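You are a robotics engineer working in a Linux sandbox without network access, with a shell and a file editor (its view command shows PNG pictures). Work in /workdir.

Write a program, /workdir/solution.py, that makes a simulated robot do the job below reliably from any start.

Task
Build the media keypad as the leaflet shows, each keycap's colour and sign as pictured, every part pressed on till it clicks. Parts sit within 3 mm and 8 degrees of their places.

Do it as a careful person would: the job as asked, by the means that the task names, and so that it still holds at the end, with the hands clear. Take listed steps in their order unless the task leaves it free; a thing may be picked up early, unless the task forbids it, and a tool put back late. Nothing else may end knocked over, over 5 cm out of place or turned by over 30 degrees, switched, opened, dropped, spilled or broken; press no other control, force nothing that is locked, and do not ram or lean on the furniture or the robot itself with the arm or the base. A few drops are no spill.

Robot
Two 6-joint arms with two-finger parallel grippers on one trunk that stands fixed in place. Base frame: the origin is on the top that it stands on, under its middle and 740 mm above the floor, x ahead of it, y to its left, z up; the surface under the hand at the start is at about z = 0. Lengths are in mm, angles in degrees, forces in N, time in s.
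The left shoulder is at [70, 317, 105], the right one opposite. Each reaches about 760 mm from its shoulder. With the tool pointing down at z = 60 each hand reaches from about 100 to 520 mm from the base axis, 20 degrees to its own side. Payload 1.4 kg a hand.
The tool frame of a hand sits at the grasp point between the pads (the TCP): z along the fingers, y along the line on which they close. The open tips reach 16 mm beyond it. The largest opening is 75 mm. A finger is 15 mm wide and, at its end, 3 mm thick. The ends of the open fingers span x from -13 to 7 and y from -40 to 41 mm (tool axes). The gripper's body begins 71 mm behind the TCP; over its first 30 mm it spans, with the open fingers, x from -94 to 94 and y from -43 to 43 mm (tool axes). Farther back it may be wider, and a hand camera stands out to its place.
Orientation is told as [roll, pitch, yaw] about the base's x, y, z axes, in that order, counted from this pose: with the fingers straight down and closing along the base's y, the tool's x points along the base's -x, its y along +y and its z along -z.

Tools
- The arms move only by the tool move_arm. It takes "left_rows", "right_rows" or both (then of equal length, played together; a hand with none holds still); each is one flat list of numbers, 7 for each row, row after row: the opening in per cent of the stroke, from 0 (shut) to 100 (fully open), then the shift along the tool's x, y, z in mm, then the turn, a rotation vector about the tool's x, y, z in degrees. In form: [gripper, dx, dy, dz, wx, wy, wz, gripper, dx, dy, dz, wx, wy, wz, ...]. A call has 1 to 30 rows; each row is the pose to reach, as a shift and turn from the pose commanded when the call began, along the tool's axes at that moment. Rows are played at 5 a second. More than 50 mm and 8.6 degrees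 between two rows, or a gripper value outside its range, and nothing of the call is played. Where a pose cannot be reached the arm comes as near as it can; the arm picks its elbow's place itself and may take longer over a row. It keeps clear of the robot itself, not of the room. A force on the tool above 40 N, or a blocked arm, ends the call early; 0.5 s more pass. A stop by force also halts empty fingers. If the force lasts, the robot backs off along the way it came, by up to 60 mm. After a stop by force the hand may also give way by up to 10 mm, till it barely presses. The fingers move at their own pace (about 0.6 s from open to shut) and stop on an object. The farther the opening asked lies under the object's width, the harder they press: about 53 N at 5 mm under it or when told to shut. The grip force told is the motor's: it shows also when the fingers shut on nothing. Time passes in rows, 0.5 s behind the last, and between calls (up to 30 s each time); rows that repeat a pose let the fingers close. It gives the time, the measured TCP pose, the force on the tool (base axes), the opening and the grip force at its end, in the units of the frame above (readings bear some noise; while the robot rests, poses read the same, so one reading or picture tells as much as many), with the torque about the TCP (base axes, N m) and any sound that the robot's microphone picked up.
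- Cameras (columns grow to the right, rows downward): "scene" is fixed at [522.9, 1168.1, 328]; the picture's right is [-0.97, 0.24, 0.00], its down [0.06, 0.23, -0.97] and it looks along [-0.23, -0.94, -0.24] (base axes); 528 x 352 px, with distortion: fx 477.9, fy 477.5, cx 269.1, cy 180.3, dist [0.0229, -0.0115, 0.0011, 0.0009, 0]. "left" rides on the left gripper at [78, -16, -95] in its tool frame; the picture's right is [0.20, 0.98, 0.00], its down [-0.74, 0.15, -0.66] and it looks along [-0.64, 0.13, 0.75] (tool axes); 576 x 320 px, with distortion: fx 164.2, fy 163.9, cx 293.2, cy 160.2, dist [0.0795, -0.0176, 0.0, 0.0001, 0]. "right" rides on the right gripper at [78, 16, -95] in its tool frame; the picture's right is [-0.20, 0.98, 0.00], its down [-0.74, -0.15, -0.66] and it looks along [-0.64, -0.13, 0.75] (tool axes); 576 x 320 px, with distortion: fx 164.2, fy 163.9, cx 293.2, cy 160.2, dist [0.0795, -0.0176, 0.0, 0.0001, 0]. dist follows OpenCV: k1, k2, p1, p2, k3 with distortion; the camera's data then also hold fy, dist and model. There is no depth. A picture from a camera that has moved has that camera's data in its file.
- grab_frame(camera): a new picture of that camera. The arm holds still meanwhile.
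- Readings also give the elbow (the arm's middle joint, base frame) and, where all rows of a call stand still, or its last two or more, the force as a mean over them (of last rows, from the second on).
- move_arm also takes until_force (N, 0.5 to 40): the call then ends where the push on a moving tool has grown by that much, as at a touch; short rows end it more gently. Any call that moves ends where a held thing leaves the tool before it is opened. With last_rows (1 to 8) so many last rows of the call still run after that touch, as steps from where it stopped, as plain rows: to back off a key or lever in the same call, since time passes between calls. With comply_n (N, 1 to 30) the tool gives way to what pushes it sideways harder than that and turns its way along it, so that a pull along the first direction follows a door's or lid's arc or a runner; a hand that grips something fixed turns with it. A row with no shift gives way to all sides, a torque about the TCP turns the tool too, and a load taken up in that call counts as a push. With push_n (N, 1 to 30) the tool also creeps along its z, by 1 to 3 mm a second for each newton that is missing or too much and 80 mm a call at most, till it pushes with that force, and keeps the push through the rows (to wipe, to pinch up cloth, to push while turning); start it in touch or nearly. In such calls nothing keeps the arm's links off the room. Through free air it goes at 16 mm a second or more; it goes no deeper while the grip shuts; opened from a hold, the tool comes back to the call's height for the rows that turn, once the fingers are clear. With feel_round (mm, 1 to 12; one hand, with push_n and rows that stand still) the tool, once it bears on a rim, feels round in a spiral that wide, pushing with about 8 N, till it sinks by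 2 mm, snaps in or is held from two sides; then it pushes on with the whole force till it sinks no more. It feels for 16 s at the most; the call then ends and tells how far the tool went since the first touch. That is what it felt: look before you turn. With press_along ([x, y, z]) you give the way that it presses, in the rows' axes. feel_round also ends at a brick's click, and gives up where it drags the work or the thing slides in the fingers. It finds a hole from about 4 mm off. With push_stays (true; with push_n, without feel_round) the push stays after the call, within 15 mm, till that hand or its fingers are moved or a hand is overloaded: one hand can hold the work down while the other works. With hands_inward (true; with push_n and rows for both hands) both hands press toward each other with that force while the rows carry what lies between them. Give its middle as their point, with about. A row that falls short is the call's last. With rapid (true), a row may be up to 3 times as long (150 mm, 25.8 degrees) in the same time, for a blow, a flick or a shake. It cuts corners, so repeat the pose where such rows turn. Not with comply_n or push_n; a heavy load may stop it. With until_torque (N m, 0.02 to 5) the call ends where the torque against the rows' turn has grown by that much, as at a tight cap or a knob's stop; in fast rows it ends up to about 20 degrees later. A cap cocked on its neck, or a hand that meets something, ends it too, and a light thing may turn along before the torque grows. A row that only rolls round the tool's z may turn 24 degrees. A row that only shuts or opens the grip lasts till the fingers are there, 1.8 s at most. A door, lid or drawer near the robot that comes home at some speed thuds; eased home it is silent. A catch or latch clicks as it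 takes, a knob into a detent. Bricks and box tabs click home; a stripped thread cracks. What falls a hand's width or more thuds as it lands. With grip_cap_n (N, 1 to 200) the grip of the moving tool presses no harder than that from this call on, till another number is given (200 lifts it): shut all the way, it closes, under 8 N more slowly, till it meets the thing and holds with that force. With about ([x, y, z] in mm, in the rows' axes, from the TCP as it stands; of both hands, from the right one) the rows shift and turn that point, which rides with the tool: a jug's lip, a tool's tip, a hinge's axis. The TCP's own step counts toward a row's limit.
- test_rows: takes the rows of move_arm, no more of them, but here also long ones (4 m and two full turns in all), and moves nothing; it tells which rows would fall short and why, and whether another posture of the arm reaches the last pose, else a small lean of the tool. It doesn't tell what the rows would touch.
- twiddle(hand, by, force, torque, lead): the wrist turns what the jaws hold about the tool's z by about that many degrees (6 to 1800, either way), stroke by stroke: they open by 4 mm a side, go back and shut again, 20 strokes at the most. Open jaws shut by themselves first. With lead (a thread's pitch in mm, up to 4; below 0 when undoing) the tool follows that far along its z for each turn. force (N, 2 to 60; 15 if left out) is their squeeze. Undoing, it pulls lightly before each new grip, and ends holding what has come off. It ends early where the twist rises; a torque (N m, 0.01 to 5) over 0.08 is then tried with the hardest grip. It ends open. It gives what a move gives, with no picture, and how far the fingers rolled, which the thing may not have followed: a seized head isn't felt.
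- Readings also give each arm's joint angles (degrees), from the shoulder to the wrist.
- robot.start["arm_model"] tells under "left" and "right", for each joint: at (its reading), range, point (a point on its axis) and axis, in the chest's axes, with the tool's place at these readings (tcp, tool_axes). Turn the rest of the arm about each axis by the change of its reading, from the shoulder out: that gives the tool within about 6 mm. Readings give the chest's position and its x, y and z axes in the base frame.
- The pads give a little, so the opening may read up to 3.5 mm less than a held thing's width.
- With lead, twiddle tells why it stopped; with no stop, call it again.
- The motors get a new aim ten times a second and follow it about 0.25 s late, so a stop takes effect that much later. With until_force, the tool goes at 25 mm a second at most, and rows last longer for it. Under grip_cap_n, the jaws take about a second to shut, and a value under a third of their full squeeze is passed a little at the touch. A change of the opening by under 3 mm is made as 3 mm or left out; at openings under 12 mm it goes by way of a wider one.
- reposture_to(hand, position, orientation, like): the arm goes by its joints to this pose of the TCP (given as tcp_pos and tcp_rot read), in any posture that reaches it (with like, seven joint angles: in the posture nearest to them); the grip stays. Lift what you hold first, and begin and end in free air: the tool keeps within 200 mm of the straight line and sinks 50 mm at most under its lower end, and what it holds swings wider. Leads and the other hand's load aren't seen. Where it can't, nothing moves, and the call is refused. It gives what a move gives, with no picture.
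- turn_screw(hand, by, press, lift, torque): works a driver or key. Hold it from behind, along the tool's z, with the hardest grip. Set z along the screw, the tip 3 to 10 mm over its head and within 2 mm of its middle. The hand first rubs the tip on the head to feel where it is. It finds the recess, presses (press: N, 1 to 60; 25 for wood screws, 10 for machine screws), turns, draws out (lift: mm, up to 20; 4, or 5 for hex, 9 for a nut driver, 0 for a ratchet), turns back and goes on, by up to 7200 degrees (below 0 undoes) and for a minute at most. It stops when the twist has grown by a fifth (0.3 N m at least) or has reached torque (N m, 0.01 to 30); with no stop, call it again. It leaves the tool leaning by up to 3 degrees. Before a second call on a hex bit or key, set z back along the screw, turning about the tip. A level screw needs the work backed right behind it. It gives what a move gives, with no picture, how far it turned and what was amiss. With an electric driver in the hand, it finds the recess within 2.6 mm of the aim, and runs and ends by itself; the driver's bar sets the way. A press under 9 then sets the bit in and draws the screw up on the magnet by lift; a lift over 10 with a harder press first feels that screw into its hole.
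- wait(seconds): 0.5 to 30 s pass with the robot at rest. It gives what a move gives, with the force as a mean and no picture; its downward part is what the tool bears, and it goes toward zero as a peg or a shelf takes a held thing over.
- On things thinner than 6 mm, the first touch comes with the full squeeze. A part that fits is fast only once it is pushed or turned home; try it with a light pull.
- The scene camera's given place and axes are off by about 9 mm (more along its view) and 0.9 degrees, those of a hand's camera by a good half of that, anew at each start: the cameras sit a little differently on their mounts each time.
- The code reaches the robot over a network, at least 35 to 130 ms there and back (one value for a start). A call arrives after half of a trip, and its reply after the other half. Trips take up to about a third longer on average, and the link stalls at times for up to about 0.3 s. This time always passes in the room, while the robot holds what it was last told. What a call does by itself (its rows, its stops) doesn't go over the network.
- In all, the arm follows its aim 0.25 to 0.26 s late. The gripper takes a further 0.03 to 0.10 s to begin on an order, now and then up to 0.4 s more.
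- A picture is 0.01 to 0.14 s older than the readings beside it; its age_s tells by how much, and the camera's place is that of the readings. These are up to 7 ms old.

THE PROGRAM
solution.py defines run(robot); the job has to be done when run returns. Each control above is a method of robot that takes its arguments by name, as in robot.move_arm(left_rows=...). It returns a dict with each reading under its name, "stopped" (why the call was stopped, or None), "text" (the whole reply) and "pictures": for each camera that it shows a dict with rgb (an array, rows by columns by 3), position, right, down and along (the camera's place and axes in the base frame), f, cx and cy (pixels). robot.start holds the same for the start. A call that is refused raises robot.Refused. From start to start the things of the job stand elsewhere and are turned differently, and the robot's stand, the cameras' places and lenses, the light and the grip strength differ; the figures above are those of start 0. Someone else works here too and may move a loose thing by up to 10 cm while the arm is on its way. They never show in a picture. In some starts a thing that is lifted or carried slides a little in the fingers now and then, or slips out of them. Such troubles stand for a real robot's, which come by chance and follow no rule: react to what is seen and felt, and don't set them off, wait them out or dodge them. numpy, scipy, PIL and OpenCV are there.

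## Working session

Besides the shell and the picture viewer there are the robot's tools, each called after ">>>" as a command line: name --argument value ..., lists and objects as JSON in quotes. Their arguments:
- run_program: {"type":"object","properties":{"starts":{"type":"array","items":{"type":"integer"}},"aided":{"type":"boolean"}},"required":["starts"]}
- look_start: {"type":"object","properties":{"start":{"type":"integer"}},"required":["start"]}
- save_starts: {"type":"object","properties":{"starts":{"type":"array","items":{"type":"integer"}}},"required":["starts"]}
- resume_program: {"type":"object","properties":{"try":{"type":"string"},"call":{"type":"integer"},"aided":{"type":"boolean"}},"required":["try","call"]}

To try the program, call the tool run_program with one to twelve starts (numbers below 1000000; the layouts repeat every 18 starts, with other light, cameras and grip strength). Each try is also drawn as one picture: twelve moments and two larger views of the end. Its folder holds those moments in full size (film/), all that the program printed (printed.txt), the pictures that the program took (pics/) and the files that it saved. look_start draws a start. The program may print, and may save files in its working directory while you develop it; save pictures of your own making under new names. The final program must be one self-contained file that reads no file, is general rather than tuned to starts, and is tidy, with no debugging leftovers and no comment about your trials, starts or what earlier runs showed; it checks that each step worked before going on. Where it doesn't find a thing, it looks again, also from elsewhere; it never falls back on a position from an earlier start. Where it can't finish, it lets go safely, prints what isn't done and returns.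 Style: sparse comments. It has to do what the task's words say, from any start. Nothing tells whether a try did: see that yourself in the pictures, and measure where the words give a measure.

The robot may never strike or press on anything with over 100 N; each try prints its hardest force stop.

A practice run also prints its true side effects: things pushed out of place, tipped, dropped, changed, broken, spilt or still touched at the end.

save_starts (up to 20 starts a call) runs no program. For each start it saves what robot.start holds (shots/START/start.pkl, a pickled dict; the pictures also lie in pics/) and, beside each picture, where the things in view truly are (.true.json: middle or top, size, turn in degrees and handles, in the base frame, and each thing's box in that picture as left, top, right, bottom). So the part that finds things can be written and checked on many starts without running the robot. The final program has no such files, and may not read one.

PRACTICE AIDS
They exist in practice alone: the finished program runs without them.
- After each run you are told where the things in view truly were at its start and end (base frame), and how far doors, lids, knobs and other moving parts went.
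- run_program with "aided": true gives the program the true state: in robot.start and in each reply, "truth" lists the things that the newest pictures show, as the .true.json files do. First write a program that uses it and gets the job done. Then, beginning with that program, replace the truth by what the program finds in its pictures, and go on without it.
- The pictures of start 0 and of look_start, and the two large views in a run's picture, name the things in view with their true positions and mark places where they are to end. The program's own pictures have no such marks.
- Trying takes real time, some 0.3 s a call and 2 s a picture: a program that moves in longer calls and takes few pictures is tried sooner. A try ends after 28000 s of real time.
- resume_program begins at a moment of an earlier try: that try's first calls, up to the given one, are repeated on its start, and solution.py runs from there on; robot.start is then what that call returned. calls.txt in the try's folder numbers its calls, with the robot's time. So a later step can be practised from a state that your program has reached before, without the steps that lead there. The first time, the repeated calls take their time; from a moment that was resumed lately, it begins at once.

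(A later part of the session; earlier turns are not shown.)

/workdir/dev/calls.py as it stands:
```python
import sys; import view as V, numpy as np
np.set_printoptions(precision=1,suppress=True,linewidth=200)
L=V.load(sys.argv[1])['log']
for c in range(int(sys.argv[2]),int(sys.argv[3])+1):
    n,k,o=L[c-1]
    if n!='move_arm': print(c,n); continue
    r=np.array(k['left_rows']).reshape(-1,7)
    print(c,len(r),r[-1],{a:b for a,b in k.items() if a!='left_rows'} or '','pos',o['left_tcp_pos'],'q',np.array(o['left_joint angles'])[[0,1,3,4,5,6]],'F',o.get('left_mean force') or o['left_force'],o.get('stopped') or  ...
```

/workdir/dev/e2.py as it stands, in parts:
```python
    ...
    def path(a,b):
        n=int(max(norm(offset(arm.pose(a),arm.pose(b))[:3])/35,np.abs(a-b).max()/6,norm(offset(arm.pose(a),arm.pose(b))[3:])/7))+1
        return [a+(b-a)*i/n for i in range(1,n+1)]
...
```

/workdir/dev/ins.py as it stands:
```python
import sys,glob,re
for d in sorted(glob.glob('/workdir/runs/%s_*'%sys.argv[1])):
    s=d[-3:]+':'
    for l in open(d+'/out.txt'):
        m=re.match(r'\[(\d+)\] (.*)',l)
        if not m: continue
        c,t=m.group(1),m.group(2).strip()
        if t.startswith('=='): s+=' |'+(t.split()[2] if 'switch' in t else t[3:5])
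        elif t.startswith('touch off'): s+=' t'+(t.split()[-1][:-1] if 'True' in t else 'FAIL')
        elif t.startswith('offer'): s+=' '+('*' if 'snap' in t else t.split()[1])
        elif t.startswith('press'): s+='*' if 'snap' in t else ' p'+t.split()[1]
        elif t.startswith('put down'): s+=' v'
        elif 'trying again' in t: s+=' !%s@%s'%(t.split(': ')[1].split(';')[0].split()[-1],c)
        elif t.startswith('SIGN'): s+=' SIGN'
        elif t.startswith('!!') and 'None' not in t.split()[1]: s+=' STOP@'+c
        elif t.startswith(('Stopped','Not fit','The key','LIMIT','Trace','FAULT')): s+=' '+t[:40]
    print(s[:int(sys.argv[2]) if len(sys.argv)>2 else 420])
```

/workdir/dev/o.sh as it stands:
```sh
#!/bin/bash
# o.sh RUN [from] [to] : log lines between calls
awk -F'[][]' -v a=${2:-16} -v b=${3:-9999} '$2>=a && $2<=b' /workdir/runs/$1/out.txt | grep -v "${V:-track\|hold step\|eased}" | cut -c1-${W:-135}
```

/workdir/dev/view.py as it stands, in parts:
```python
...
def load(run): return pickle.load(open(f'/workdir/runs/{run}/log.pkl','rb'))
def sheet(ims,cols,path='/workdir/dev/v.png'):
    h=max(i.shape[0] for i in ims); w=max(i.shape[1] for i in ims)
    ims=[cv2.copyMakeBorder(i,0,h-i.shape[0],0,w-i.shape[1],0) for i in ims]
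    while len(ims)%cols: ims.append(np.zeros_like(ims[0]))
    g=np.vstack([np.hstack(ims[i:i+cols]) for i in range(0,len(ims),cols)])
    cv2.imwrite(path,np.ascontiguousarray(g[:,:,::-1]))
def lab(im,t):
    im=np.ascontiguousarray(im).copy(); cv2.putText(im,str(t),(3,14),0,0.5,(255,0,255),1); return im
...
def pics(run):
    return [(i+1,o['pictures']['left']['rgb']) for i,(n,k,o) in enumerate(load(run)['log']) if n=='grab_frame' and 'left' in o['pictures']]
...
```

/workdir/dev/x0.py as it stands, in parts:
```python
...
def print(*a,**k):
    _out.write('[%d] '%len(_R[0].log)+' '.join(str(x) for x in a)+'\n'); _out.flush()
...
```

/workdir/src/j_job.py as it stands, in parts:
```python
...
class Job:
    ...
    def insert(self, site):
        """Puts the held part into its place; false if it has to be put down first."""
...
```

>>> run_program --starts '[269,290,291,292,293,294,295,296]'

```text
start 269: the program ran to its end; ended at 1220 s after 687 calls; force stops 0; side effects: none; picture: runs/044_start269/film.png
truly, at the start (base frame, mm): keypad case middle [367.0, 319.0, 14.0], turned -87.0 degrees; key switch middle [621.0, 452.0, 8.0], turned -111.0 degrees; key switch middle [673.0, 498.0, 8.0], turned 43.0 degrees; key switch middle [617.0, 497.0, 8.0], turned -39.0 degrees; key switch middle [544.0, 611.0, 8.0], turned 108.0 degrees; key switch middle [467.0, 531.0, 8.0], turned 169.0 degrees; key switch middle [533.0, 422.0, 9.0], turned 132.0 degrees; blue keycap middle [175.0, 209.0, 9.0], turned -133.0 degrees; green keycap middle [243.0, 211.0, 9.0], turned -133.0 degrees; purple keycap middle [143.0, 174.0, 9.0], turned -133.0 degrees; yellow keycap middle [178.0, 141.0, 9.0], turned -133.0 degrees; red keycap middle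 [208.0, 244.0, 9.0], turned -133.0 degrees; white keycap middle [211.0, 176.0, 9.0], turned -133.0 degrees; display module middle [449.0, 421.0, 9.0], turned -125.0 degrees; copper knob middle [126.0, 121.0, 12.0], turned -133.0 degrees; keycap tray middle [177.0, 175.0, 5.0], turned -133.0 degrees
truly, at the end (base frame, mm): keypad case middle [368.0, 320.0, 14.0], turned -88.0 degrees; key switch middle [347.0, 361.0, 19.0], turned 2.0 degrees; key switch middle [348.0, 323.0, 19.0], turned 93.0 degrees; key switch middle [348.0, 342.0, 19.0], turned 2.0 degrees; key switch middle [386.0, 324.0, 19.0], turned -178.0 degrees; key switch middle [385.0, 362.0, 19.0], turned -88.0 degrees; key switch middle [386.0, 343.0, 19.0], turned -87.0 degrees; blue keycap middle [385.0, 362.0, 28.0], turned -88.0 degrees; green keycap middle [386.0, 343.0, 28.0], turned -88.0 degrees; purple keycap middle [386.0, 324.0, 28.0], turned -89.0 degrees; yellow keycap middle [347.0, 361.0, 28.0], turned -89.0 degrees; red keycap middle [348.0, 342.0, 28.0], turned -88.0 degrees; white keycap middle [348.0, 323.0, 28.0], turned -88.0 degrees; display module middle [389.0, 282.0, 19.0], turned -89.0 degrees; copper knob middle [349.0, 281.0, 25.0], turned -98.0 degrees; keycap tray middle [177.0, 175.0, 5.0], turned -133.0 degrees

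start 290: the program ran to its end; ended at 1262 s after 695 calls; force stops 0; side effects: none; picture: runs/044_start290/film.png
truly, at the start (base frame, mm): keypad case middle [306.0, 279.0, 14.0], turned -62.0 degrees; key switch middle [593.0, 529.0, 10.0], turned 90.0 degrees; key switch middle [552.0, 367.0, 8.0], turned -100.0 degrees; key switch middle [646.0, 482.0, 8.0], turned 175.0 degrees; key switch middle [522.0, 588.0, 8.0], turned -16.0 degrees; key switch middle [466.0, 549.0, 8.0], turned -47.0 degrees; key switch middle [377.0, 445.0, 8.0], turned 166.0 degrees; blue keycap middle [160.0, 180.0, 9.0], turned -139.0 degrees; green keycap middle [228.0, 176.0, 9.0], turned -139.0 degrees; red keycap middle [196.0, 212.0, 9.0], turned -139.0 degrees; white keycap middle [191.0, 144.0, 9.0], turned -139.0 degrees; display module middle [425.0, 495.0, 6.0], turned 136.0 degrees; switch holder middle [495.0, 467.0, 6.0], turned -135.0 degrees; keypad leaflet middle [458.0, 100.0, 133.0], turned -126.0 degrees; keycap tray middle [158.0, 147.0, 5.0], turned -139.0 degrees
truly, at the end (base frame, mm): keypad case middle [306.0, 279.0, 14.0], turned -62.0 degrees; key switch middle [278.0, 290.0, 19.0], turned 29.0 degrees; key switch middle [321.0, 291.0, 19.0], turned -152.0 degrees; key switch middle [287.0, 273.0, 19.0], turned 27.0 degrees; key switch middle [269.0, 307.0, 19.0], turned -63.0 degrees; key switch middle [312.0, 308.0, 19.0], turned 28.0 degrees; key switch middle [303.0, 325.0, 19.0], turned 118.0 degrees; blue keycap middle [303.0, 325.0, 28.0], turned -62.0 degrees; green keycap middle [312.0, 308.0, 28.0], turned -63.0 degrees; purple keycap middle [321.0, 291.0, 28.0], turned -63.0 degrees; yellow keycap middle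 [269.0, 307.0, 28.0], turned -62.0 degrees; red keycap middle [278.0, 290.0, 28.0], turned -62.0 degrees; white keycap middle [287.0, 273.0, 28.0], turned -63.0 degrees; display module middle [341.0, 254.0, 19.0], turned -62.0 degrees; copper knob middle [306.0, 236.0, 25.0], turned -155.0 degrees; keypad leaflet middle [458.0, 100.0, 133.0], turned -126.0 degrees

start 291: the program ran to its end; ended at 1830 s after 897 calls; force stops 0; side effects: none; picture: runs/044_start291/film.png
truly, at the start (base frame, mm): keypad case middle [367.0, 286.0, 14.0], turned 161.0 degrees; key switch middle [589.0, 421.0, 8.0], turned 160.0 degrees; key switch middle [645.0, 431.0, 8.0], turned 26.0 degrees; key switch middle [604.0, 486.0, 8.0], turned 38.0 degrees; key switch middle [411.0, 482.0, 8.0], turned 132.0 degrees; key switch middle [458.0, 525.0, 8.0], turned 112.0 degrees; key switch middle [462.0, 468.0, 14.0], turned -135.0 degrees; blue keycap middle [126.0, 191.0, 9.0], turned -130.0 degrees; green keycap middle [193.0, 198.0, 9.0], turned -130.0 degrees; red keycap middle [156.0, 228.0, 9.0], turned -130.0 degrees; white keycap middle [163.0, 161.0, 9.0], turned -130.0 degrees; display module middle [533.0, 529.0, 14.0], turned 32.0 degrees; switch holder middle [495.0, 467.0, 6.0], turned -135.0 degrees; keycap tray middle [129.0, 157.0, 5.0], turned -130.0 degrees; keypad leaflet middle [488.0, 116.0, 133.0], turned -136.0 degrees
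truly, at the end (base frame, mm): keypad case middle [367.0, 286.0, 14.0], turned 161.0 degrees; key switch middle [412.0, 290.0, 19.0], turned 162.0 degrees; key switch middle [376.0, 302.0, 19.0], turned -18.0 degrees; key switch middle [394.0, 296.0, 19.0], turned -18.0 degrees; key switch middle [364.0, 266.0, 19.0], turned -18.0 degrees; blue keycap middle [400.0, 254.0, 28.0], turned 161.0 degrees; green keycap middle [382.0, 260.0, 28.0], turned 161.0 degrees; purple keycap middle [364.0, 266.0, 28.0], turned 162.0 degrees; yellow keycap middle [412.0, 290.0, 28.0], turned 161.0 degrees; red keycap middle [394.0, 296.0, 28.0], turned 163.0 degrees; white keycap middle [376.0, 302.0, 28.0], turned 162.0 degrees; display module middle [324.0, 279.0, 20.0], turned 162.0 degrees; copper knob middle [337.0, 317.0, 25.0], turned -131.0 degrees; switch holder middle [496.0, 467.0, 6.0], turned -135.0 degrees; keypad leaflet middle [488.0, 116.0, 133.0], turned -136.0 degrees; keycap tray middle [128.0, 154.0, 5.0], turned -130.0 degrees

start 292: the program ran to its end; ended at 1298 s after 742 calls; force stops 0; side effects: none; picture: runs/044_start292/film.png
truly, at the start (base frame, mm): keypad case middle [433.0, 318.0, 14.0], turned -57.0 degrees; key switch middle [658.0, 478.0, 8.0], turned -139.0 degrees; key switch middle [640.0, 510.0, 8.0], turned -58.0 degrees; key switch middle [609.0, 444.0, 8.0], turned -111.0 degrees; key switch middle [564.0, 588.0, 14.0], turned -134.0 degrees; key switch middle [482.0, 390.0, 8.0], turned 12.0 degrees; key switch middle [548.0, 425.0, 8.0], turned -75.0 degrees; blue keycap middle [211.0, 234.0, 9.0], turned -129.0 degrees; green keycap middle [278.0, 241.0, 9.0], turned -129.0 degrees; purple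 keycap middle [181.0, 197.0, 9.0], turned -129.0 degrees; yellow keycap middle [218.0, 166.0, 9.0], turned -129.0 degrees; red keycap middle [241.0, 271.0, 9.0], turned -129.0 degrees; white keycap middle [248.0, 203.0, 9.0], turned -129.0 degrees; display module middle [429.0, 501.0, 10.0], turned -72.0 degrees; copper knob middle [167.0, 143.0, 12.0], turned -129.0 degrees; keycap tray middle [214.0, 200.0, 5.0], turned -129.0 degrees
truly, at the end (base frame, mm): keypad case middle [434.0, 319.0, 14.0], turned -58.0 degrees; key switch middle [406.0, 328.0, 19.0], turned 121.0 degrees; key switch middle [395.0, 344.0, 19.0], turned -147.0 degrees; key switch middle [448.0, 332.0, 19.0], turned -148.0 degrees; key switch middle [416.0, 312.0, 19.0], turned 122.0 degrees; key switch middle [428.0, 364.0, 19.0], turned -148.0 degrees; key switch middle [438.0, 348.0, 19.0], turned -147.0 degrees; blue keycap middle [428.0, 364.0, 28.0], turned -57.0 degrees; green keycap middle [438.0, 348.0, 28.0], turned -59.0 degrees; purple keycap middle [448.0, 332.0, 28.0], turned -59.0 degrees; yellow keycap middle [395.0, 344.0, 28.0], turned -58.0 degrees; red keycap middle [406.0, 328.0, 28.0], turned -58.0 degrees; white keycap middle [416.0, 312.0, 28.0], turned -59.0 degrees; display module middle [471.0, 297.0, 19.0], turned -57.0 degrees; copper knob middle [437.0, 276.0, 25.0], turned -100.0 degrees; keypad leaflet middle [552.0, 135.0, 133.0], turned -137.0 degrees

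start 293: the program ran to its end; ended at 1166 s after 657 calls; force stops 0; side effects: none; picture: runs/044_start293/film.png
truly, at the start (base frame, mm): keypad case middle [298.0, 308.0, 14.0], turned 125.0 degrees; key switch middle [593.0, 388.0, 8.0], turned -156.0 degrees; key switch middle [541.0, 404.0, 8.0], turned 54.0 degrees; key switch middle [607.0, 448.0, 8.0], turned -172.0 degrees; key switch middle [547.0, 574.0, 14.0], turned -123.0 degrees; key switch middle [432.0, 497.0, 8.0], turned 142.0 degrees; key switch middle [480.0, 537.0, 8.0], turned -132.0 degrees; blue keycap middle [160.0, 191.0, 9.0], turned -130.0 degrees; green keycap middle [228.0, 197.0, 9.0], turned -130.0 degrees; purple keycap middle [129.0, 155.0, 9.0], turned -130.0 degrees; yellow keycap middle [165.0, 124.0, 9.0], turned -130.0 degrees; red keycap middle [191.0, 228.0, 9.0], turned -130.0 degrees; white keycap middle [197.0, 160.0, 9.0], turned -130.0 degrees; display module middle [430.0, 373.0, 6.0], turned 166.0 degrees; copper knob middle [115.0, 101.0, 12.0], turned -130.0 degrees; keypad leaflet middle [490.0, 58.0, 133.0], turned -124.0 degrees
truly, at the end (base frame, mm): keypad case middle [298.0, 308.0, 14.0], turned 125.0 degrees; key switch middle [284.0, 294.0, 19.0], turned 125.0 degrees; key switch middle [337.0, 284.0, 19.0], turned 34.0 degrees; key switch middle [327.0, 300.0, 19.0], turned 125.0 degrees; key switch middle [316.0, 316.0, 19.0], turned -145.0 degrees; key switch middle [306.0, 263.0, 19.0], turned 35.0 degrees; key switch middle [295.0, 279.0, 19.0], turned 35.0 degrees; blue keycap middle [306.0, 263.0, 28.0], turned 121.0 degrees; green keycap middle [295.0, 279.0, 28.0], turned 123.0 degrees; purple keycap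 middle [284.0, 294.0, 28.0], turned 124.0 degrees; yellow keycap middle [337.0, 284.0, 28.0], turned 123.0 degrees; red keycap middle [327.0, 300.0, 28.0], turned 124.0 degrees; white keycap middle [316.0, 316.0, 28.0], turned 123.0 degrees; display module middle [260.0, 328.0, 20.0], turned 124.0 degrees; copper knob middle [293.0, 351.0, 25.0], turned -105.0 degrees; keycap tray middle [163.0, 158.0, 5.0], turned -130.0 degrees

start 294: the program ran to its end; ended at 1147 s after 669 calls; force stops 0; side effects: none; picture: runs/044_start294/film.png
truly, at the start (base frame, mm): keypad case middle [329.0, 291.0, 14.0], turned 2.0 degrees; key switch middle [567.0, 394.0, 8.0], turned 135.0 degrees; key switch middle [612.0, 485.0, 8.0], turned -89.0 degrees; key switch middle [557.0, 431.0, 8.0], turned -12.0 degrees; key switch middle [394.0, 401.0, 8.0], turned -92.0 degrees; key switch middle [445.0, 515.0, 8.0], turned -132.0 degrees; key switch middle [462.0, 468.0, 14.0], turned -135.0 degrees; blue keycap middle [153.0, 188.0, 9.0], turned -145.0 degrees; green keycap middle [220.0, 176.0, 9.0], turned -145.0 degrees; purple keycap middle [114.0, 160.0, 9.0], turned -145.0 degrees; yellow keycap middle [141.0, 121.0, 9.0], turned -145.0 degrees; red keycap middle [192.0, 216.0, 9.0], turned -145.0 degrees; white keycap middle [181.0, 149.0, 9.0], turned -145.0 degrees; display module middle [510.0, 589.0, 10.0], turned 55.0 degrees; copper knob middle [87.0, 112.0, 12.0], turned -145.0 degrees; keypad leaflet middle [458.0, 34.0, 133.0], turned -142.0 degrees
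truly, at the end (base frame, mm): keypad case middle [329.0, 291.0, 14.0], turned 2.0 degrees; key switch middle [286.0, 308.0, 19.0], turned 3.0 degrees; key switch middle [324.0, 310.0, 19.0], turned -177.0 degrees; key switch middle [305.0, 309.0, 19.0], turned -87.0 degrees; blue keycap middle [286.0, 308.0, 28.0], turned 2.0 degrees; green keycap middle [305.0, 309.0, 28.0], turned 2.0 degrees; purple keycap middle [324.0, 310.0, 28.0], turned 2.0 degrees; yellow keycap middle [288.0, 270.0, 28.0], turned 2.0 degrees; red keycap middle [307.0, 271.0, 28.0], turned 3.0 degrees; white keycap middle [326.0, 272.0, 28.0], turned 2.0 degrees; display module middle [366.0, 313.0, 20.0], turned 3.0 degrees; copper knob middle [368.0, 273.0, 25.0], turned 48.0 degrees; keypad leaflet middle [458.0, 34.0, 133.0], turned -142.0 degrees; switch holder middle [495.0, 467.0, 6.0], turned -135.0 degrees; keycap tray middle [149.0, 156.0, 5.0], turned -145.0 degrees; yellow polishing cloth middle [766.0, 380.0, 18.0], its own corners [[804.0, 313.0, 1.0], [874.0, 362.0, 7.0], [690.0, 423.0, 1.0], [671.0, 297.0, 1.0]], 29% lying open

start 295: the program ran to its end; ended at 1137 s after 684 calls; force stops 0; side effects: none; picture: runs/044_start295/film.png
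truly, at the start (base frame, mm): keypad case middle [315.0, 311.0, 14.0], turned 165.0 degrees; key switch middle [569.0, 380.0, 8.0], turned 13.0 degrees; key switch middle [524.0, 406.0, 8.0], turned -82.0 degrees; key switch middle [589.0, 439.0, 8.0], turned 79.0 degrees; key switch middle [530.0, 536.0, 14.0], turned -135.0 degrees; key switch middle [558.0, 572.0, 8.0], turned 30.0 degrees; key switch middle [516.0, 594.0, 8.0], turned 93.0 degrees; blue keycap middle [175.0, 174.0, 9.0], turned -147.0 degrees; green keycap middle [241.0, 159.0, 9.0], turned -147.0 degrees; purple keycap middle [135.0, 147.0, 9.0], turned -147.0 degrees; yellow keycap middle [161.0, 107.0, 9.0], turned -147.0 degrees; red keycap middle [215.0, 200.0, 9.0], turned -147.0 degrees; white keycap middle [201.0, 133.0, 9.0], turned -147.0 degrees; display module middle [381.0, 437.0, 10.0], turned 178.0 degrees; copper knob middle [106.0, 100.0, 12.0], turned -147.0 degrees; switch holder middle [495.0, 467.0, 6.0], turned -135.0 degrees
truly, at the end (base frame, mm): keypad case middle [315.0, 312.0, 14.0], turned 165.0 degrees; key switch middle [314.0, 292.0, 19.0], turned 165.0 degrees; key switch middle [323.0, 329.0, 19.0], turned -105.0 degrees; blue keycap middle [351.0, 283.0, 28.0], turned 165.0 degrees; green keycap middle [332.0, 287.0, 28.0], turned 164.0 degrees; purple keycap middle [314.0, 292.0, 28.0], turned 164.0 degrees; yellow keycap middle [360.0, 319.0, 28.0], turned 164.0 degrees; red keycap middle [342.0, 324.0, 28.0], turned 165.0 degrees; white keycap middle [323.0, 329.0, 28.0], turned 165.0 degrees; display module middle [273.0, 302.0, 19.0], turned 164.0 degrees; copper knob middle [283.0, 341.0, 25.0], turned 70.0 degrees; keycap tray middle [168.0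, 140.0, 5.0], turned -147.0 degrees; switch holder middle [496.0, 467.0, 6.0], turned -136.0 degrees; keypad leaflet middle [469.0, 94.0, 133.0], turned -149.0 degrees

start 296: the program ran to its end; ended at 1238 s after 677 calls; force stops 1, the hardest at 40 N; side effects: none; picture: runs/044_start296/film.png
truly, at the start (base frame, mm): keypad case middle [388.0, 270.0, 14.0], turned 147.0 degrees; key switch middle [595.0, 526.0, 8.0], turned -141.0 degrees; key switch middle [613.0, 434.0, 8.0], turned 72.0 degrees; key switch middle [522.0, 399.0, 8.0], turned -20.0 degrees; key switch middle [549.0, 568.0, 9.0], turned -45.0 degrees; key switch middle [496.0, 502.0, 14.0], turned -135.0 degrees; key switch middle [470.0, 537.0, 8.0], turned -70.0 degrees; blue keycap middle [168.0, 172.0, 9.0], turned -138.0 degrees; green keycap middle [236.0, 168.0, 9.0], turned -138.0 degrees; purple keycap middle [132.0, 140.0, 9.0], turned -138.0 degrees; yellow keycap middle [164.0, 104.0, 9.0], turned -138.0 degrees; red keycap middle [204.0, 204.0, 9.0], turned -138.0 degrees; white keycap middle [200.0, 136.0, 9.0], turned -138.0 degrees; display module middle [487.0, 359.0, 6.0], turned 72.0 degrees; copper knob middle [111.0, 89.0, 12.0], turned -138.0 degrees; keypad leaflet middle [484.0, 58.0, 133.0], turned -140.0 degrees
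truly, at the end (base frame, mm): keypad case middle [388.0, 270.0, 14.0], turned 147.0 degrees; key switch middle [381.0, 252.0, 19.0], turned 148.0 degrees; key switch middle [417.0, 274.0, 19.0], turned -33.0 degrees; key switch middle [433.0, 264.0, 19.0], turned -123.0 degrees; key switch middle [401.0, 284.0, 19.0], turned 58.0 degrees; blue keycap middle [413.0, 232.0, 28.0], turned 148.0 degrees; green keycap middle [397.0, 242.0, 28.0], turned 147.0 degrees; purple keycap middle [381.0, 252.0, 28.0], turned 148.0 degrees; yellow keycap middle [433.0, 264.0, 28.0], turned 147.0 degrees; red keycap middle [417.0, 274.0, 28.0], turned 148.0 degrees; white keycap middle [401.0, 284.0, 28.0], turned 149.0 degrees; display module middle [345.0, 274.0, 20.0], turned 147.0 degrees; copper knob middle [367.0, 308.0, 25.0], turned -137.0 degrees; switch holder middle [494.0, 466.0, 6.0], turned -135.0 degrees; keypad leaflet middle [484.0, 58.0, 133.0], turned -140.0 degrees; keycap tray middle [166.0, 138.0, 5.0], turned -138.0 degrees
```

```bash
cd /workdir; python dev/ins.py 044 900; W=200 dev/o.sh 044_start269 2>/dev/null | grep -A24 "== switch 6" | cut -c1-170
```

```text
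269: |1 t-1.8 3.8 v t0.1 1.0* |2 t-0.2 1.4* |3 v t-0.1 0.5* |4 v STOP@254 !out@254 t0.4 5.8 0.6* |5 v t0.1 0.8* |6 v t1.3 0.8* |bl t0.4 * |gr t0.1 * |pu t2.1 * |ye t0.0 * |re t0.3 * |wh t-0.1 * |di t0.2 * |kn t-0.7 * The keypad is built.
290: |1 t-1.7 2.4* |2 v t-1.2 0.9* |3 v t-1.4 0.7* |4 !something@191 !nothing@213 !something@226 v t-1.2 1.8* |5 v t-0.7 0.6* |6 v t-0.8 1.1* |bl t-0.1 * |gr t-0.0 * |pu t-0.5 * |ye t-0.9 * |re t-0.6 * |wh t-0.8 * |di v t0.9 * |kn t0.1 * The keypad is built.
291: |1 t-0.4 1.3* |2 t-0.1 1.2* |3 t-0.1 0.9* |4 v t-0.2 0.5* |5 v t0.7 0.8* |6 v t-0.4 1.0* |bl v t0.0 * |gr t-1.0 * |pu v t-0.1 * |ye t0.2 * |re v t-0.4 * |wh STOP@622 !out@622 !was@626 !was@647 !was@653 !was@659 !was@673 !was@705 v t-0.5 * |di v t1.1 6.8 6.7 * |kn t2.7 * The keypad is built.
292: |1 t-1.0 0.5* |2 v t-0.7 1.5* |3 v t-1.2 6.5 6.1 0.9* |4 !nothing@210 v t-1.1 1.3* |5 v t-0.7 0.7* |6 v t-0.7 0.7* |bl t-0.9 * |gr t-0.1 * |pu t1.1 * |ye t-0.0 5.9 6.2 t1.1 * |re t0.7 * |wh t-0.4 * |di t-0.2 * |kn t-1.1 * The keypad is built.
293: |1 t-1.7 1.0* |2 t-1.2 6.0 0.8* |3 v t-2.0 1.1* |4 t-2.2 4.2 v t-1.6 1.9* |5 v t-1.1 2.0* |6 v t-1.6 1.0* |bl t0.5 * |gr STOP@419 !out@420 t0.1 * |pu t-0.5 * |ye t-0.2 * |re t-0.6 * |wh t-0.1 * |di t-0.3 * |kn t1.6 * The keypad is built.
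294: |1 t-1.8 0.8* |2 t-1.5 0.6* |3 v t-1.9 1.2* |4 v t-1.4 0.8* |5 v t-1.6 0.9* |6 v t-1.0 1.1* |bl t-0.7 * |gr t-0.3 * |pu v t-0.5 * |ye t0.3 * |re t-0.1 * |wh t-0.5 * |di v t-0.4 * |kn t-0.7 * The keypad is built.
295: |1 t-0.0 1.1* |2 t-3.5 2.2* |3 v t-1.4 1.1* |4 v t-1.5 0.9* |5 v t-1.3 1.7* |6 v t-0.5 0.9* |bl t-0.7 * |gr t-1.1 * |pu t0.4 * |ye t-0.0 * |re t-0.6 * |wh t-0.6 * |di !was@578 tFAIL t-4.6 4.6* |kn t1.5 * The keypad is built.
296: |1 t0.7 2.6* |2 v t-0.2 0.9* |3 v t0.2 1.1* |4 v t0.2 1.1* |5 t1.1 0.5* |6 t0.7 1.5* |bl t0.2 * |gr v t0.1 * |pu t-0.0 * |ye t-0.4 * |re t-0.3 * STOP@556 |wh t-0.0 * |di v t0.8 * |kn t2.1 * The keypad is built.
[359] == switch 6 t 679 cpu 153
[364]   examine [670.6 495.8 8.1] y45 t0 m0.70 fl(0, False) lean0 moved 3.2 
[364]   grasp c11.2 p45 sk0 o25 cov24 drop 1.4 r632
[370]   feel 0.6 F7
[372]   grip err [-0.1 0.6 -0.1] dz 0.1
[376]   put down at [337 460] tilt hand 45 part 0
[382]   feel 1.0 F4
[388]   examine [348.2 469.9 8.2] y59 t0 m0.76 fl(0, False) lean0 moved 14.8 
[392]   examine [348.8 469.1 8.1] y58 t0 m0.74 fl(0, False) lean0 moved 1.0 
[392]   grasp c0.4 p0 sk0 o25 cov28 drop 5.6 r336
[397]   feel 0.6 F5
[398]   grip err [1.5 -0.5 -0.1] dz 0.1
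[404]      settled part [0.7 9.7 9.8] t0 F0
[405]      sink part [0.7 8.7 7.2] t1 F4
[406]   touch off True [-1.0 0.2 1.3]
[409]      settled part [-0.5 0.5 8.6] t0 F-1
[410]      sink part [-0.1 -1.1 0.7] t2 F3
[411]      sink part [-0.2 -1.0 0.6] t2 F3
[411]   offer 0.8 
[416]      settled tip [-0.6 0.3 5.1] F-0
[417]      sink tip [-0.3 -0.7 1.2] F4
[417]   feel 0.8 F4
[418]    !! None snap F [-1.1 1.7 14.3] w 0.0
[418]      push 20 tip [0.5 -0.3 -1.1] F14
[420]   press True snap
```

```bash
cd /workdir && W=170 dev/o.sh 044_start291 605 735 | cut -c1-170; echo ======; W=170 dev/o.sh 044_start296 545 562 | cut -c1-170; python dev/calls.py 044_start296 552 559 | cut -c1-220
```

```text
[608]   examine [153.5 170.3 8.7] y-127 t0 m0.38 fl(4.0, False) lean0 moved 3.1 
[609]   grasp c0.7 p0 sk0 o27 cov20 drop 1.0 r159
[613]   feel 0.9 F9
[618]   grip err [-0.4 0.4 0.1] dz -0.1
[622]    !! stopped in row 12 (left hand): the held thing left the tool; the commanded pose is now the measured one None F [-0.3 0.6 -0.2] w 0.0
[622] white keycap: it slipped out; trying again
[624]   examine None 
[626]   examine None 
[626] white keycap: it is not where it was; trying again
[630]   examine None 
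[633]   examine None 
[635]   examine [156.4 117.1 15.3] y111 t95 m0.25 fl(4.0, False) lean1 moved 107.3 
[639]   examine [147.6 118.3 12.8] y-66 t107 m0.11 fl(4.0, False) lean0 moved 9.2 
[644]   examine None 
[647] found tray [121 162 52]
[647] white keycap: it is not where it was; trying again
[649]   examine None 
[651]   examine None 
[653] found tray [122 160 51]
[653] white keycap: it is not where it was; trying again
[655]   examine None 
[657]   examine None 
[659] found tray [121 162 52]
[659] white keycap: it is not where it was; trying again
[667]   examine None 
[669]   examine None 
[673] found holder [480 478 -132]
[673] white keycap: it is not where it was; trying again
[700]   examine None 
[702]   examine None 
[705] found holder [480 478 -132]
[705] white keycap: it is not where it was; trying again
[717]   examine None 
[720]   examine [153.1 116.3 14.7] y-66 t93 m0.21 fl(4.0, False) lean1 moved 0.5 
[723]   grasp c10.2 p-34 sk0 o29 cov47 drop 2.8 r201
[727]   feel 2.7 F4
[729]   grip err [-0.8 -0.3 -0.1] dz -0.3
[732]   put down at [303 472] tilt hand 39 part 28
[735]   feel 1.6 F7
======
[548]   touch off True [0.2 -0.0 -0.3]
[551]      settled part [-1.0 -0.9 11.2] t1 F-1
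[552]      sink part [0.0 -0.1 0.4] t2 F4
[553]    !! None snap F [3.8 -1.5 13.4] w 16.8
[553]      push 20 part [-1.0 -0.8 -2.1] t1 F13
[555]   offer 0.7 snap
[556]    !! stopped in row 2 (left hand): the force on the tool passed its limit at 40 N (the readings are from after the stop); the commanded pose is now the measured on
[557] == white keycap t 1041 cpu 287
[561]   examine [210.5 140.6 8.4] y-136 t0 m0.45 fl(4.0, False) lean0 moved 69.4 
552 8 [ 0.   3.2 -0.8 18.2  0.9  3.4  0.4] {'grip_cap_n': 25} pos [416.7, 273.9, 43.2] q [  7.1  40.8  70.6  79.3  91.1 -19.8] F [-0.01, 0.03, 4.29]  
553 7 [0. 0. 0. 0. 0. 0. 0.] {'push_n': 20, 'press_along': [-0.14680317258895262, 0.022511435750125167, 0.988909532656191], 'grip_cap_n': 200} pos [417.7, 273.9, 40.5] q [  7.2  40.1  72.   77.6  91.4 -19.9] F [3.82, -1.
554 3 [  0.    2.9  -0.5 -17.3   0.    0.    0. ] {'grip_cap_n': 25} pos [416.7, 274.4, 41.6] q [  7.2  40.2  71.9  78.   91.4 -19.7] F [-0.86, -0.23, 4.95]  
555 3 [ 0.   1.1 -0.2 -6.4  0.   0.   0. ] {'grip_cap_n': 25} pos [416.7, 274.5, 41.8] q [  7.2  40.4  71.5  78.4  91.4 -19.7] F [-2.47, -0.02, 2.15]  
556 3 [38.9  0.5 -1.4  5.1  0.5  0.6  0.1] {'grip_cap_n': 25} pos [415.8, 273.5, 36.3] q [  7.3  41.3  71.6  78.3  91.5 -19.7] F [0.6, -0.2, 1.8] stopped in row 2 (left hand): the force on the tool passed its limit at 40
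557 4 [ 38.9   5.8  -0.8 -40.5  -0.5  -1.3  -0.1] {'grip_cap_n': 25} pos [416.8, 273.0, 69.3] q [  7.4  40.5  65.3  85.1  91.5 -19.7] F [2.3, -0.3, 0.0]  
558 test_rows
559 10 [  74.7  118.2 -152.    33.4    5.6   -0.5  -48.7] {'grip_cap_n': 25} pos [242.1, 194.1, 70.3] q [ 18.2   2.8 116.9  69.   84.6  39.6] F [2.0, 0.2, 0.2]  
```

```bash
cd /workdir && W=170 dev/o.sh 044_start290 175 250 | cut -c1-170; echo ======; W=170 dev/o.sh 044_start295 570 640 | cut -c1-170
```

```text
[175]      settled tip [0.5 1.4 5.6] F0
[176]      sink tip [-0.8 -0.3 -0.3] F3
[177]      sink tip [-0.8 -0.3 -0.5] F4
[177]   feel -1.0 F4
[178]    !! None snap F [0.2 -1.3 14.8] w 0.3
[178]      push 20 tip [-1.2 0.8 -2.7] F15
[181]   press True snap
[182] == switch 4 t 339 cpu 87
[186]   examine [527.2 589.4 9.1] y-16 t0 m0.76 fl(0, False) lean0 moved 4.0 
[186]   grasp c8.0 p40 sk0 o25 cov24 drop 3.1 r546
[191]   feel 4.9 F8
[191] switch 4: a finger met something; trying again
[194]   examine [605.8 530.8 8.3] y87 t0 m0.69 fl(0, False) lean0 moved 1.3 
[198]   examine [595.3 526.0 14.4] y-2 t18 m0.72 fl(0, False) lean1 moved 13.0 
[202]   examine [596.6 525.9 13.6] y-4 t20 m0.69 fl(0, False) lean1 moved 1.5 
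[202]   grasp c14.0 p40 sk2 o27 cov11 drop 0.5 r575
[205]   feel 2.4 F5
[211]   grip err [-2.4 -0.9 -2.1] dz 3.3
[213] switch 4: the fingers shut on nothing; trying again
[219]   examine [656.9 477.9 8.9] y1 t0 m0.78 fl(0, False) lean0 moved 2.8 
[219]   grasp c10.2 p40 sk0 o25 cov24 drop 2.8 r618
[226]   feel 5.6 F10
[226] switch 4: a finger met something; trying again
[230]   examine [531.6 586.1 9.5] y-19 t0 m0.70 fl(0, False) lean0 moved 5.5 
[230]   grasp c8.4 p40 sk0 o25 cov24 drop 3.5 r548
[234]   feel 5.2 F9
[240]   grip err [-0.5 0.8 0.3] dz 0.1
[243]   put down at [337 460] tilt hand 40 part 2
[247]   feel 1.2 F9
======
[574]   examine None 
[576]   examine None 
[578] found tray [152 140 33]
[578] display: it is not where it was; trying again
[582]   examine [362.6 437.7 7.0] y-173 t24 m0.74 fl(0, False) lean0 moved 4.4 
[586]   examine [365.4 435.7 6.9] y179 t24 m0.54 fl(0, False) lean0 moved 3.4 
[586]   grasp c4.6 p0 sk0 o29 cov74 drop 1.1 r339
[590]   feel 0.3 F6
[592]   grip err [-0.6 0.8 -0.4] dz -0.0
[599]      settled part [-1.8 -9.5 8.4] t0 F-1
[600]      sink part [0.4 -9.0 4.4] t1 F-0
[601]      sink part [1.9 -8.7 1.6] t2 F3
[602]   touch off False [0.0 0.0 0.0]
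[607]      settled part [0.2 -9.3 9.4] t0 F1
[608]      sink part [2.6 -8.8 4.1] t2 F-0
[609]      sink part [3.3 -8.7 2.1] t3 F3
[610]      sink part [3.1 -8.7 2.0] t3 F3
[611]      sink part [3.1 -8.7 1.8] t3 F4
[612]   touch off True [3.1 -0.7 -4.6]
[619]      settled part [-1.0 -0.3 9.1] t1 F-1
[620]      sink part [0.7 -0.2 5.3] t1 F3
[621]      sink part [0.5 -0.3 5.2] t1 F4
[622]      wiggled part [0.6 -0.2 4.5] t2 F7
[623]      push 20 part [-0.3 -0.5 -0.1] t2 F15
[624]      push 30 part [2.0 -0.5 -2.6] t3 F27
[628]   offer 4.6 
[631]      sink part [1.3 -0.8 1.5] t3 F3
[632]      sink part [1.4 -0.8 1.8] t4 F4
[633]      wiggled part [1.9 -1.0 2.1] t5 F6
[634]      push 20 part [0.7 -1.3 0.2] t5 F16
[635]      push 30 part [3.0 -0.9 -2.5] t5 F26
[639]   TUG True
```

```bash
cd /workdir && python - <<'E'
import sys; sys.path.insert(0,'dev')
import view as V, numpy as np
D=V.load('044_start296'); print(D['log'][555][2]['text'][:700])
P=dict(V.pics('044_start291'))
print([c for c in P if 600<c<730])
V.sheet([V.lab(P[c][::-1,::-1],c) for c in (624,626,630,635,639,644,649,717,720) if c in P],3)
E
```

```text
time: 1040.0
left_tcp_pos: [415.8, 273.5, 36.3]
left_tcp_rot: [-2.4, 11.0, -27.4]
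left_force: [0.6, -0.2, 1.8]
left_torque: [0.02, -0.05, -0.01]
left_width: 29.4
left_grip_force: 0.1
left_joint angles: [7.3, 41.3, 0.0, 71.6, 78.3, 91.5, -19.7]
left_elbow: [252.9, 275.1, 303.1]
right_tcp_pos: [297.5, -243.8, 128.3]
right_tcp_rot: [0.3, 0.4, 0.1]
right_force: [0.0, -0.6, -0.1]
right_torque: [0.0, 0.0, 0.01]
right_width: 75.0
right_grip_force: 0.1
right_joint angles: [11.1, 3.5, 0.0, 100.3, 76.6, 89.7, 11.0]
right_elbow: [95.0, -292.9, 369.1]
left joints allow a turn about the tool's z of: [100.0, -140.0]
chest position: [0.1, -0.1, 104.9]
chest axes: [[1.0, 0.0, 0.0], [0.0, 1.0, 0.0], [0.0, 0.
[604, 608, 620, 624, 626, 630, 633, 635, 639, 644, 647, 649, 651, 653, 655, 657, 659, 661, 663, 665, 667, 669, 673, 676, 678, 680, 682, 684, 686, 688, 690, 692, 694, 696, 698, 700, 702, 705, 707, 709, 711, 713, 717, 720]
```

View /workdir/dev/v.png

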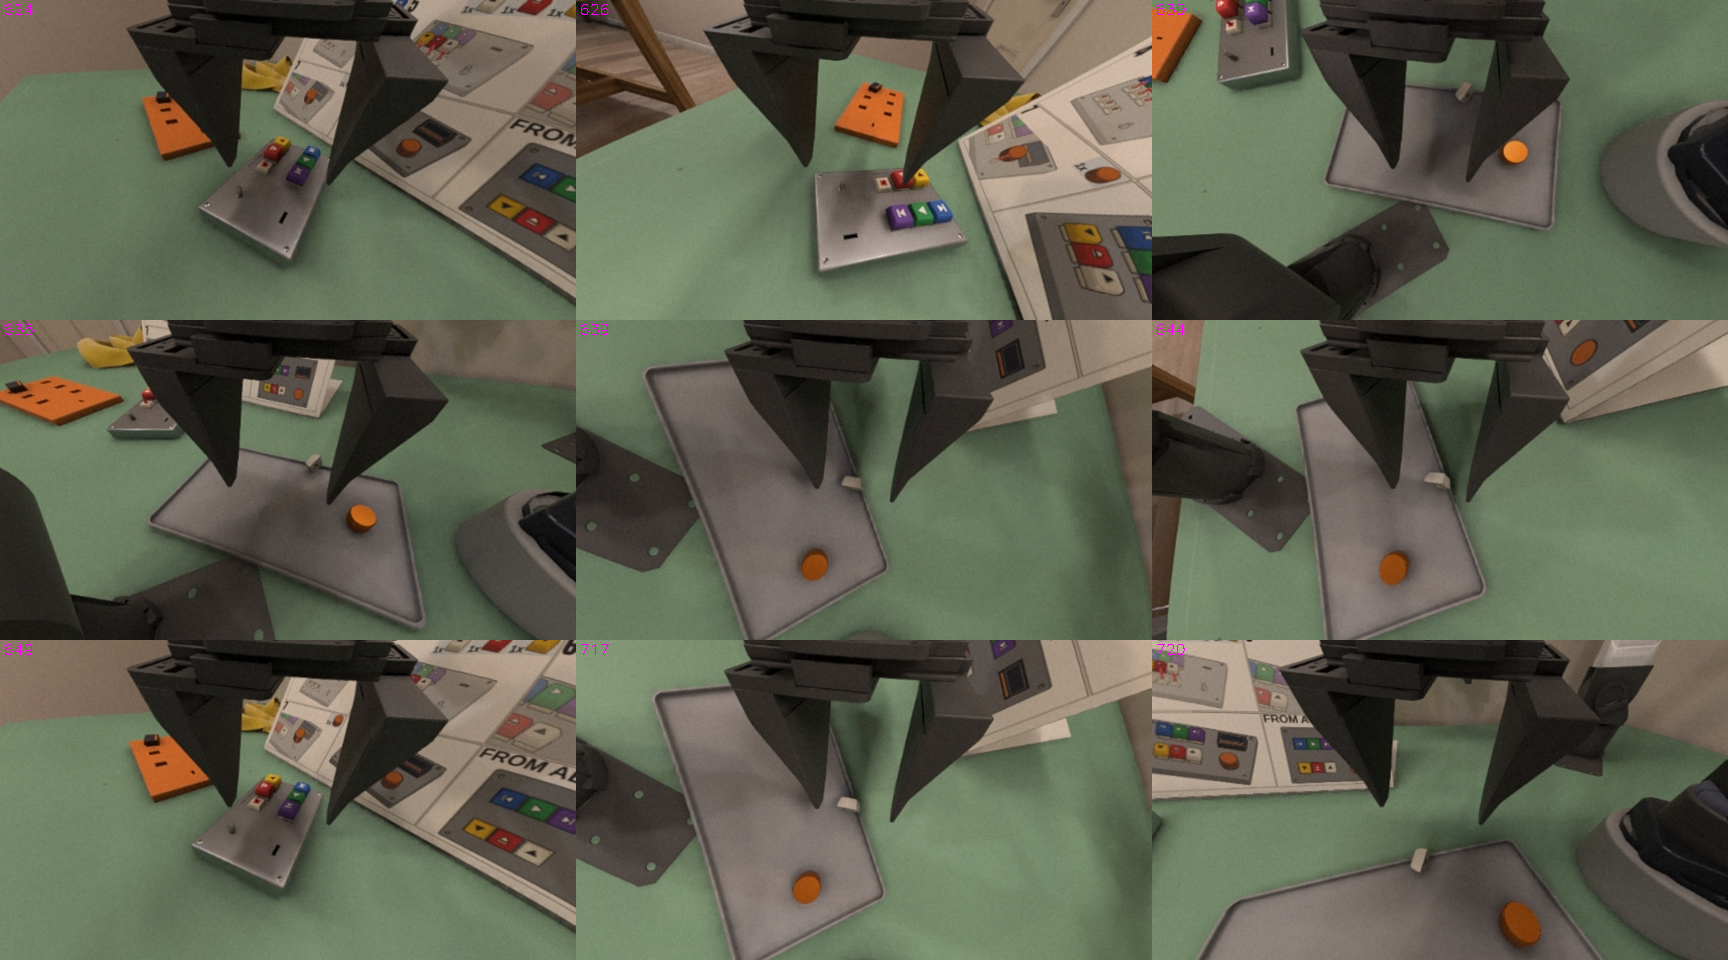

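```bash
cd /workdir && python dev/calls.py 044_start291 619 624 | cut -c1-200; sed -n 1,221p src/c_fit.py | sed -n 70,221p
```

```text
619 5 [ 0.  -0.3  1.   0.1 -0.2 -0.3 -0. ] {'grip_cap_n': 25} pos [160.1, 155.5, 28.0] q [ 38.6 -23.1 145.7  55.2  87.7  95.9] F [0.59, 0.24, 0.23]  
620 grab_frame
621 4 [  0.    2.5  -2.3 -47.3   0.2   0.    0. ] {'grip_cap_n': 25} pos [159.2, 156.9, 71.5] q [ 38.4 -25.9 137.2  66.9  87.6  95.7] F [0.4, -0.5, -0.9]  
622 12 [   0.  -200.9  -71.2    0.6    0.1   -1.8   70.5] {'grip_cap_n': 25} pos [326.2, 284.3, 67.6] q [  3.5   8.  108.9  61.4  87.7  -9.6] F [-0.3, 0.6, -0.2] stopped in row 12 (left hand): the hel
623 4 [100.  -15.8   3.   -1.1  -0.6 -10.4 -15.8] {'grip_cap_n': 25} pos [342.5, 283.0, 68.1] q [  1.4   2.6 114.1  51.7  87.6   4.1] F [1.3, 0.1, 0.9]  
624 grab_frame
        (x, y), (w, h), k = self.origin, self.size, self.scale
        part = np.ascontiguousarray(image[y:y + h * k, x:x + w * k], np.float32)
        return cv2.resize(part, (int(w), int(h)), interpolation=cv2.INTER_AREA) if k > 1 else part

    def draw(self, pose):
        """Each region's share of each pixel, and the inverse depth."""
        model, lens = self.model, self.view.lens
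        T = inverse(self.view.pose) @ pose
        eye = inverse(T)[:3, 3]
        clear = np.ones(self.size[::-1], np.float32)
        depth = np.zeros_like(clear)
        shares = {}
        for piece in sorted(model.pieces, key=lambda p: p.distance(eye)):
            gaps = piece.normals @ eye - piece.levels
            front = np.flatnonzero(gaps > 0.05)
            points = place(T, piece.points)
            uv = (lens.project(points) - self.origin + 0.5) / self.scale - 0.5
            x0, y0 = np.maximum(np.floor(uv.min(0)).astype(int) - 2, 0)
            x1, y1 = np.minimum(np.ceil(uv.max(0)).astype(int) + 3, self.size)
            if x1 <= x0 or y1 <= y0 or not len(front) or points[:, 2].max() < 5:
                continue
            box = np.s_[y0:y1, x0:x1]
            rays = self.rays[box].reshape(-1, 3).T
            edges = np.flatnonzero(gaps[piece.owner] > 0.05)
            planes = cross(points[piece.edges[edges, 1]], points[piece.edges[edges, 0]])
            planes *= lens.f / self.scale / (np.linalg.norm(planes[:, :2], axis=1, keepdims=True) + 1e-9)
            outside = np.clip(0.5 - planes.astype(np.float32) @ rays, 0, 1)
            cover = np.maximum(1 - (piece.owner[edges] == front[:, None]).astype(np.float32) @ outside, 0)
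            total = cover.sum(0)
            cover *= clear[box].ravel() / np.maximum(total, 1)
            slopes = (-(piece.normals[front] @ T[:3, :3].T) / gaps[front, None]).astype(np.float32)
            near, far = 1 / np.maximum([points[:, 2].min(), points[:, 2].max()], 20)
            depth[box] += (np.clip(slopes @ rays, far, near) * cover).sum(0).reshape(y1 - y0, -1)
            clear[box] *= 1 - np.minimum(total, 1).reshape(y1 - y0, -1)
            for face, part in zip(front, cover):
                region = piece.regions[face]
                if region not in shares:
                    shares[region] = np.zeros_like(clear)
                shares[region][box] += part.reshape(y1 - y0, -1)
        return shares, clear, depth

    def compare(self, pose):
        """The misfit of each pixel, its weight, the synthetic picture and the inverse depth."""
        shares, clear, depth = self.draw(pose)
        clear = blur(clear, self.sigma)
        shares = {region: blur(share, self.sigma) for region, share in shares.items()}
        weight = self.valid.astype(np.float32)
        for region in [r for r in shares if r[0] == "mask"]:
            weight *= shares.pop(region) < 0.03
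        drawn = clear[..., None] * local_colour(self.rgb, weight * self.ground * (clear > 0.93), 2.0)
        for region in [r for r in shares if r[1] is None]:
            share = shares.pop(region)
            drawn += share[..., None] * local_colour(self.rgb, weight * (share > 0.9), 1.5)
        strain, inside = 0.0, (clear < 0.99) & (weight > 0)
        if shares and inside.any():
            names = list(shares)
            stack = np.stack([shares[name] for name in names], -1)
            colours, strain = paint(names, stack[inside], (self.rgb - drawn)[inside], self.scale)
            drawn += stack @ colours
        self.inside, self.strain = inside, strain
        return self.rgb - drawn, weight, drawn, blur(depth, 1.5) / (blur(1 - clear, 1.3) + 1e-6), clear

    def suits(self, name):
        """For each pixel: 1 where it has a material's colour, less where another, -1 where it is ground."""
        if name not in self.suited:
            colour = np.array(PAINT[name], np.float32)
            shade = np.clip(self.rgb @ colour / (colour @ colour), 0.45, 1.5)[..., None]
            apart = np.linalg.norm(self.rgb - shade * colour, axis=2) / (np.linalg.norm(self.rgb, axis=2) + 50)
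            alike = ramp(-apart, -0.3, -0.1)
            doubtful = alike * {"stripe": 1, "white": 0.7}.get(name, 0)
            self.suited[name] = ((1 - self.bare) * (1.1 * alike - 0.1) + self.bare * (doubtful - 1)) * self.valid
        return self.suited[name]

    def slide(self, pose, reach):
        """The best match of the model's colours within some pixels, and the shift that gives it."""
        shares = {}
        for (name, _), share in self.draw(pose)[0].items():
            shares[name] = shares.get(name, 0) + share
        scores = np.zeros((2 * reach + 1,) * 2)
        for name, share in shares.items():
            x, y, w, h = cv2.boundingRect(np.uint8(share > 0.01))
            if w:
                suits = cv2.copyMakeBorder(self.suits(name), *[reach] * 4, cv2.BORDER_CONSTANT)
                window = suits[y:y + h + 2 * reach, x:x + w + 2 * reach]
                scores += cv2.matchTemplate(window, share[y:y + h, x:x + w], cv2.TM_CCORR)
        return scores.max(), (np.array(np.unravel_index(scores.argmax(), scores.shape)[::-1]) - reach) * self.scale

    def merit(self, pose):
        """How well the model's colours suit, less what stands out around it."""
        covered = 1 - self.draw(pose)[1]
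        rim = (blur(covered, 3.0) > 0.03) & (blur(covered, 1.0) < 0.03) & self.valid
        area = (covered * (0.3 + 0.7 * self.valid)).sum() + 5
        return self.slide(pose, 0)[0] / area - (1 - self.bare)[rim].sum() / (rim.sum() + 1)

    def equations(self, pose, soft):
        misfit, weight, drawn, depth, clear = self.compare(pose)
        error = (misfit ** 2).sum(2) / soft ** 2
        self.cost = float((weight * np.log1p(np.minimum(error, 8))).sum() + self.strain / soft ** 2)
        self.area = float(self.inside.sum())
        gu, gv = (cv2.Sobel(drawn, cv2.CV_32F, a, 1 - a, ksize=1, scale=0.5) for a in (1, 0))
        use = (clear < 0.98) & (weight > 0) & ((gu ** 2 + gv ** 2).sum(2) > 4)
        rays, near = self.rays[use], np.clip(depth[use], 1e-3, 0.05)[:, None]
        R, p = self.view.pose[:3, :3], self.view.pose[:3, 3]
        arm = (rays / near) @ R.T + p - pose[:3, 3]
        rates = []
        for axis in (0, 1):
            pull = (R[:, axis] - rays[:, axis:axis + 1] * R[:, 2]) * near * self.view.lens.f / self.scale
            rates.append(np.hstack([pull, np.radians(cross(arm, pull))]))
        J = -(gu[use][..., None] * rates[0][:, None] + gv[use][..., None] * rates[1][:, None])
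        w = (1 / (1 + error[use]) / NOISE ** 2)[:, None, None]
        J, weighted = J.reshape(-1, 6), (J * w).reshape(-1, 6)
        return weighted.T @ J, weighted.T @ misfit[use].ravel()


def paint(regions, shares, seen, scale):
    """Face colours that explain the pixels best while staying near their materials' colours."""
    n = len(regions)
    base = np.array([PAINT[name] for name, _ in regions], float)
    same = np.array([[a[0] == b[0] for b in regions] for a in regions], float)
    shade = np.einsum("ia,jb->iajb", base, base) * (0.35 ** 2 * same + 0.25 ** 2 * np.eye(n))[:, None, :, None]
    tint = 0.1 * np.linalg.norm(base, axis=1) / 2 + 6
    spread = shade.reshape(3 * n, 3 * n) + np.kron(np.outer(tint, tint) * (same + 0.3 * np.eye(n)), np.eye(3))
    stiffness = np.linalg.inv(spread) * (2 * NOISE / scale) ** 2
    gram = (shares.T @ shares).astype(float)
    change = np.linalg.solve(np.kron(gram, np.eye(3)) + stiffness, (shares.T @ seen - gram @ base).ravel())
    return (base + change.reshape(n, 3)).astype(np.float32), float(change @ stiffness @ change)


class Fit:
    """The pose of a model that matches one or more views best, near a guess."""

    def __init__(self, model, views, guess, slack, plan=((2, 4), (1, 8)), prior=None, around=None, ground=()):
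        self.pose = guess
        prior = guess if prior is None else prior
        slack = np.repeat(slack, 3) if len(slack) == 2 else np.asarray(slack)
        stiffness = np.diag(1.0 / slack ** 2) if slack.ndim == 1 else slack
        for scale, rounds in plan:
            points = place(self.pose, model.corners) if around is None else around
            patches = [Patch(view, model, points, scale, ground) for view in views]
            for left in range(rounds, -1, -1):
                parts = [patch.equations(self.pose, 50 if scale > 1 else 30) for patch in patches]
                self.information = sum(part[0] for part in parts)
                pull = sum(part[1] for part in parts) + stiffness @ offset(prior, self.pose)
                step = np.linalg.solve(self.information + stiffness + 0.03 * np.eye(6), pull)
                if not left or max(norm(step[:3]), norm(step[3:]) * model.radius / 57) < 0.03 * scale ** 2:
                    break
                self.pose = nudge(self.pose, step * min(1.3, 4 * scale / norm(step[:3]), 12 / norm(step[3:])))
        self.patches = patches
        self.cost = sum(patch.cost for patch in patches)
        self.area = max(sum(patch.area for patch in patches), 1)
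```

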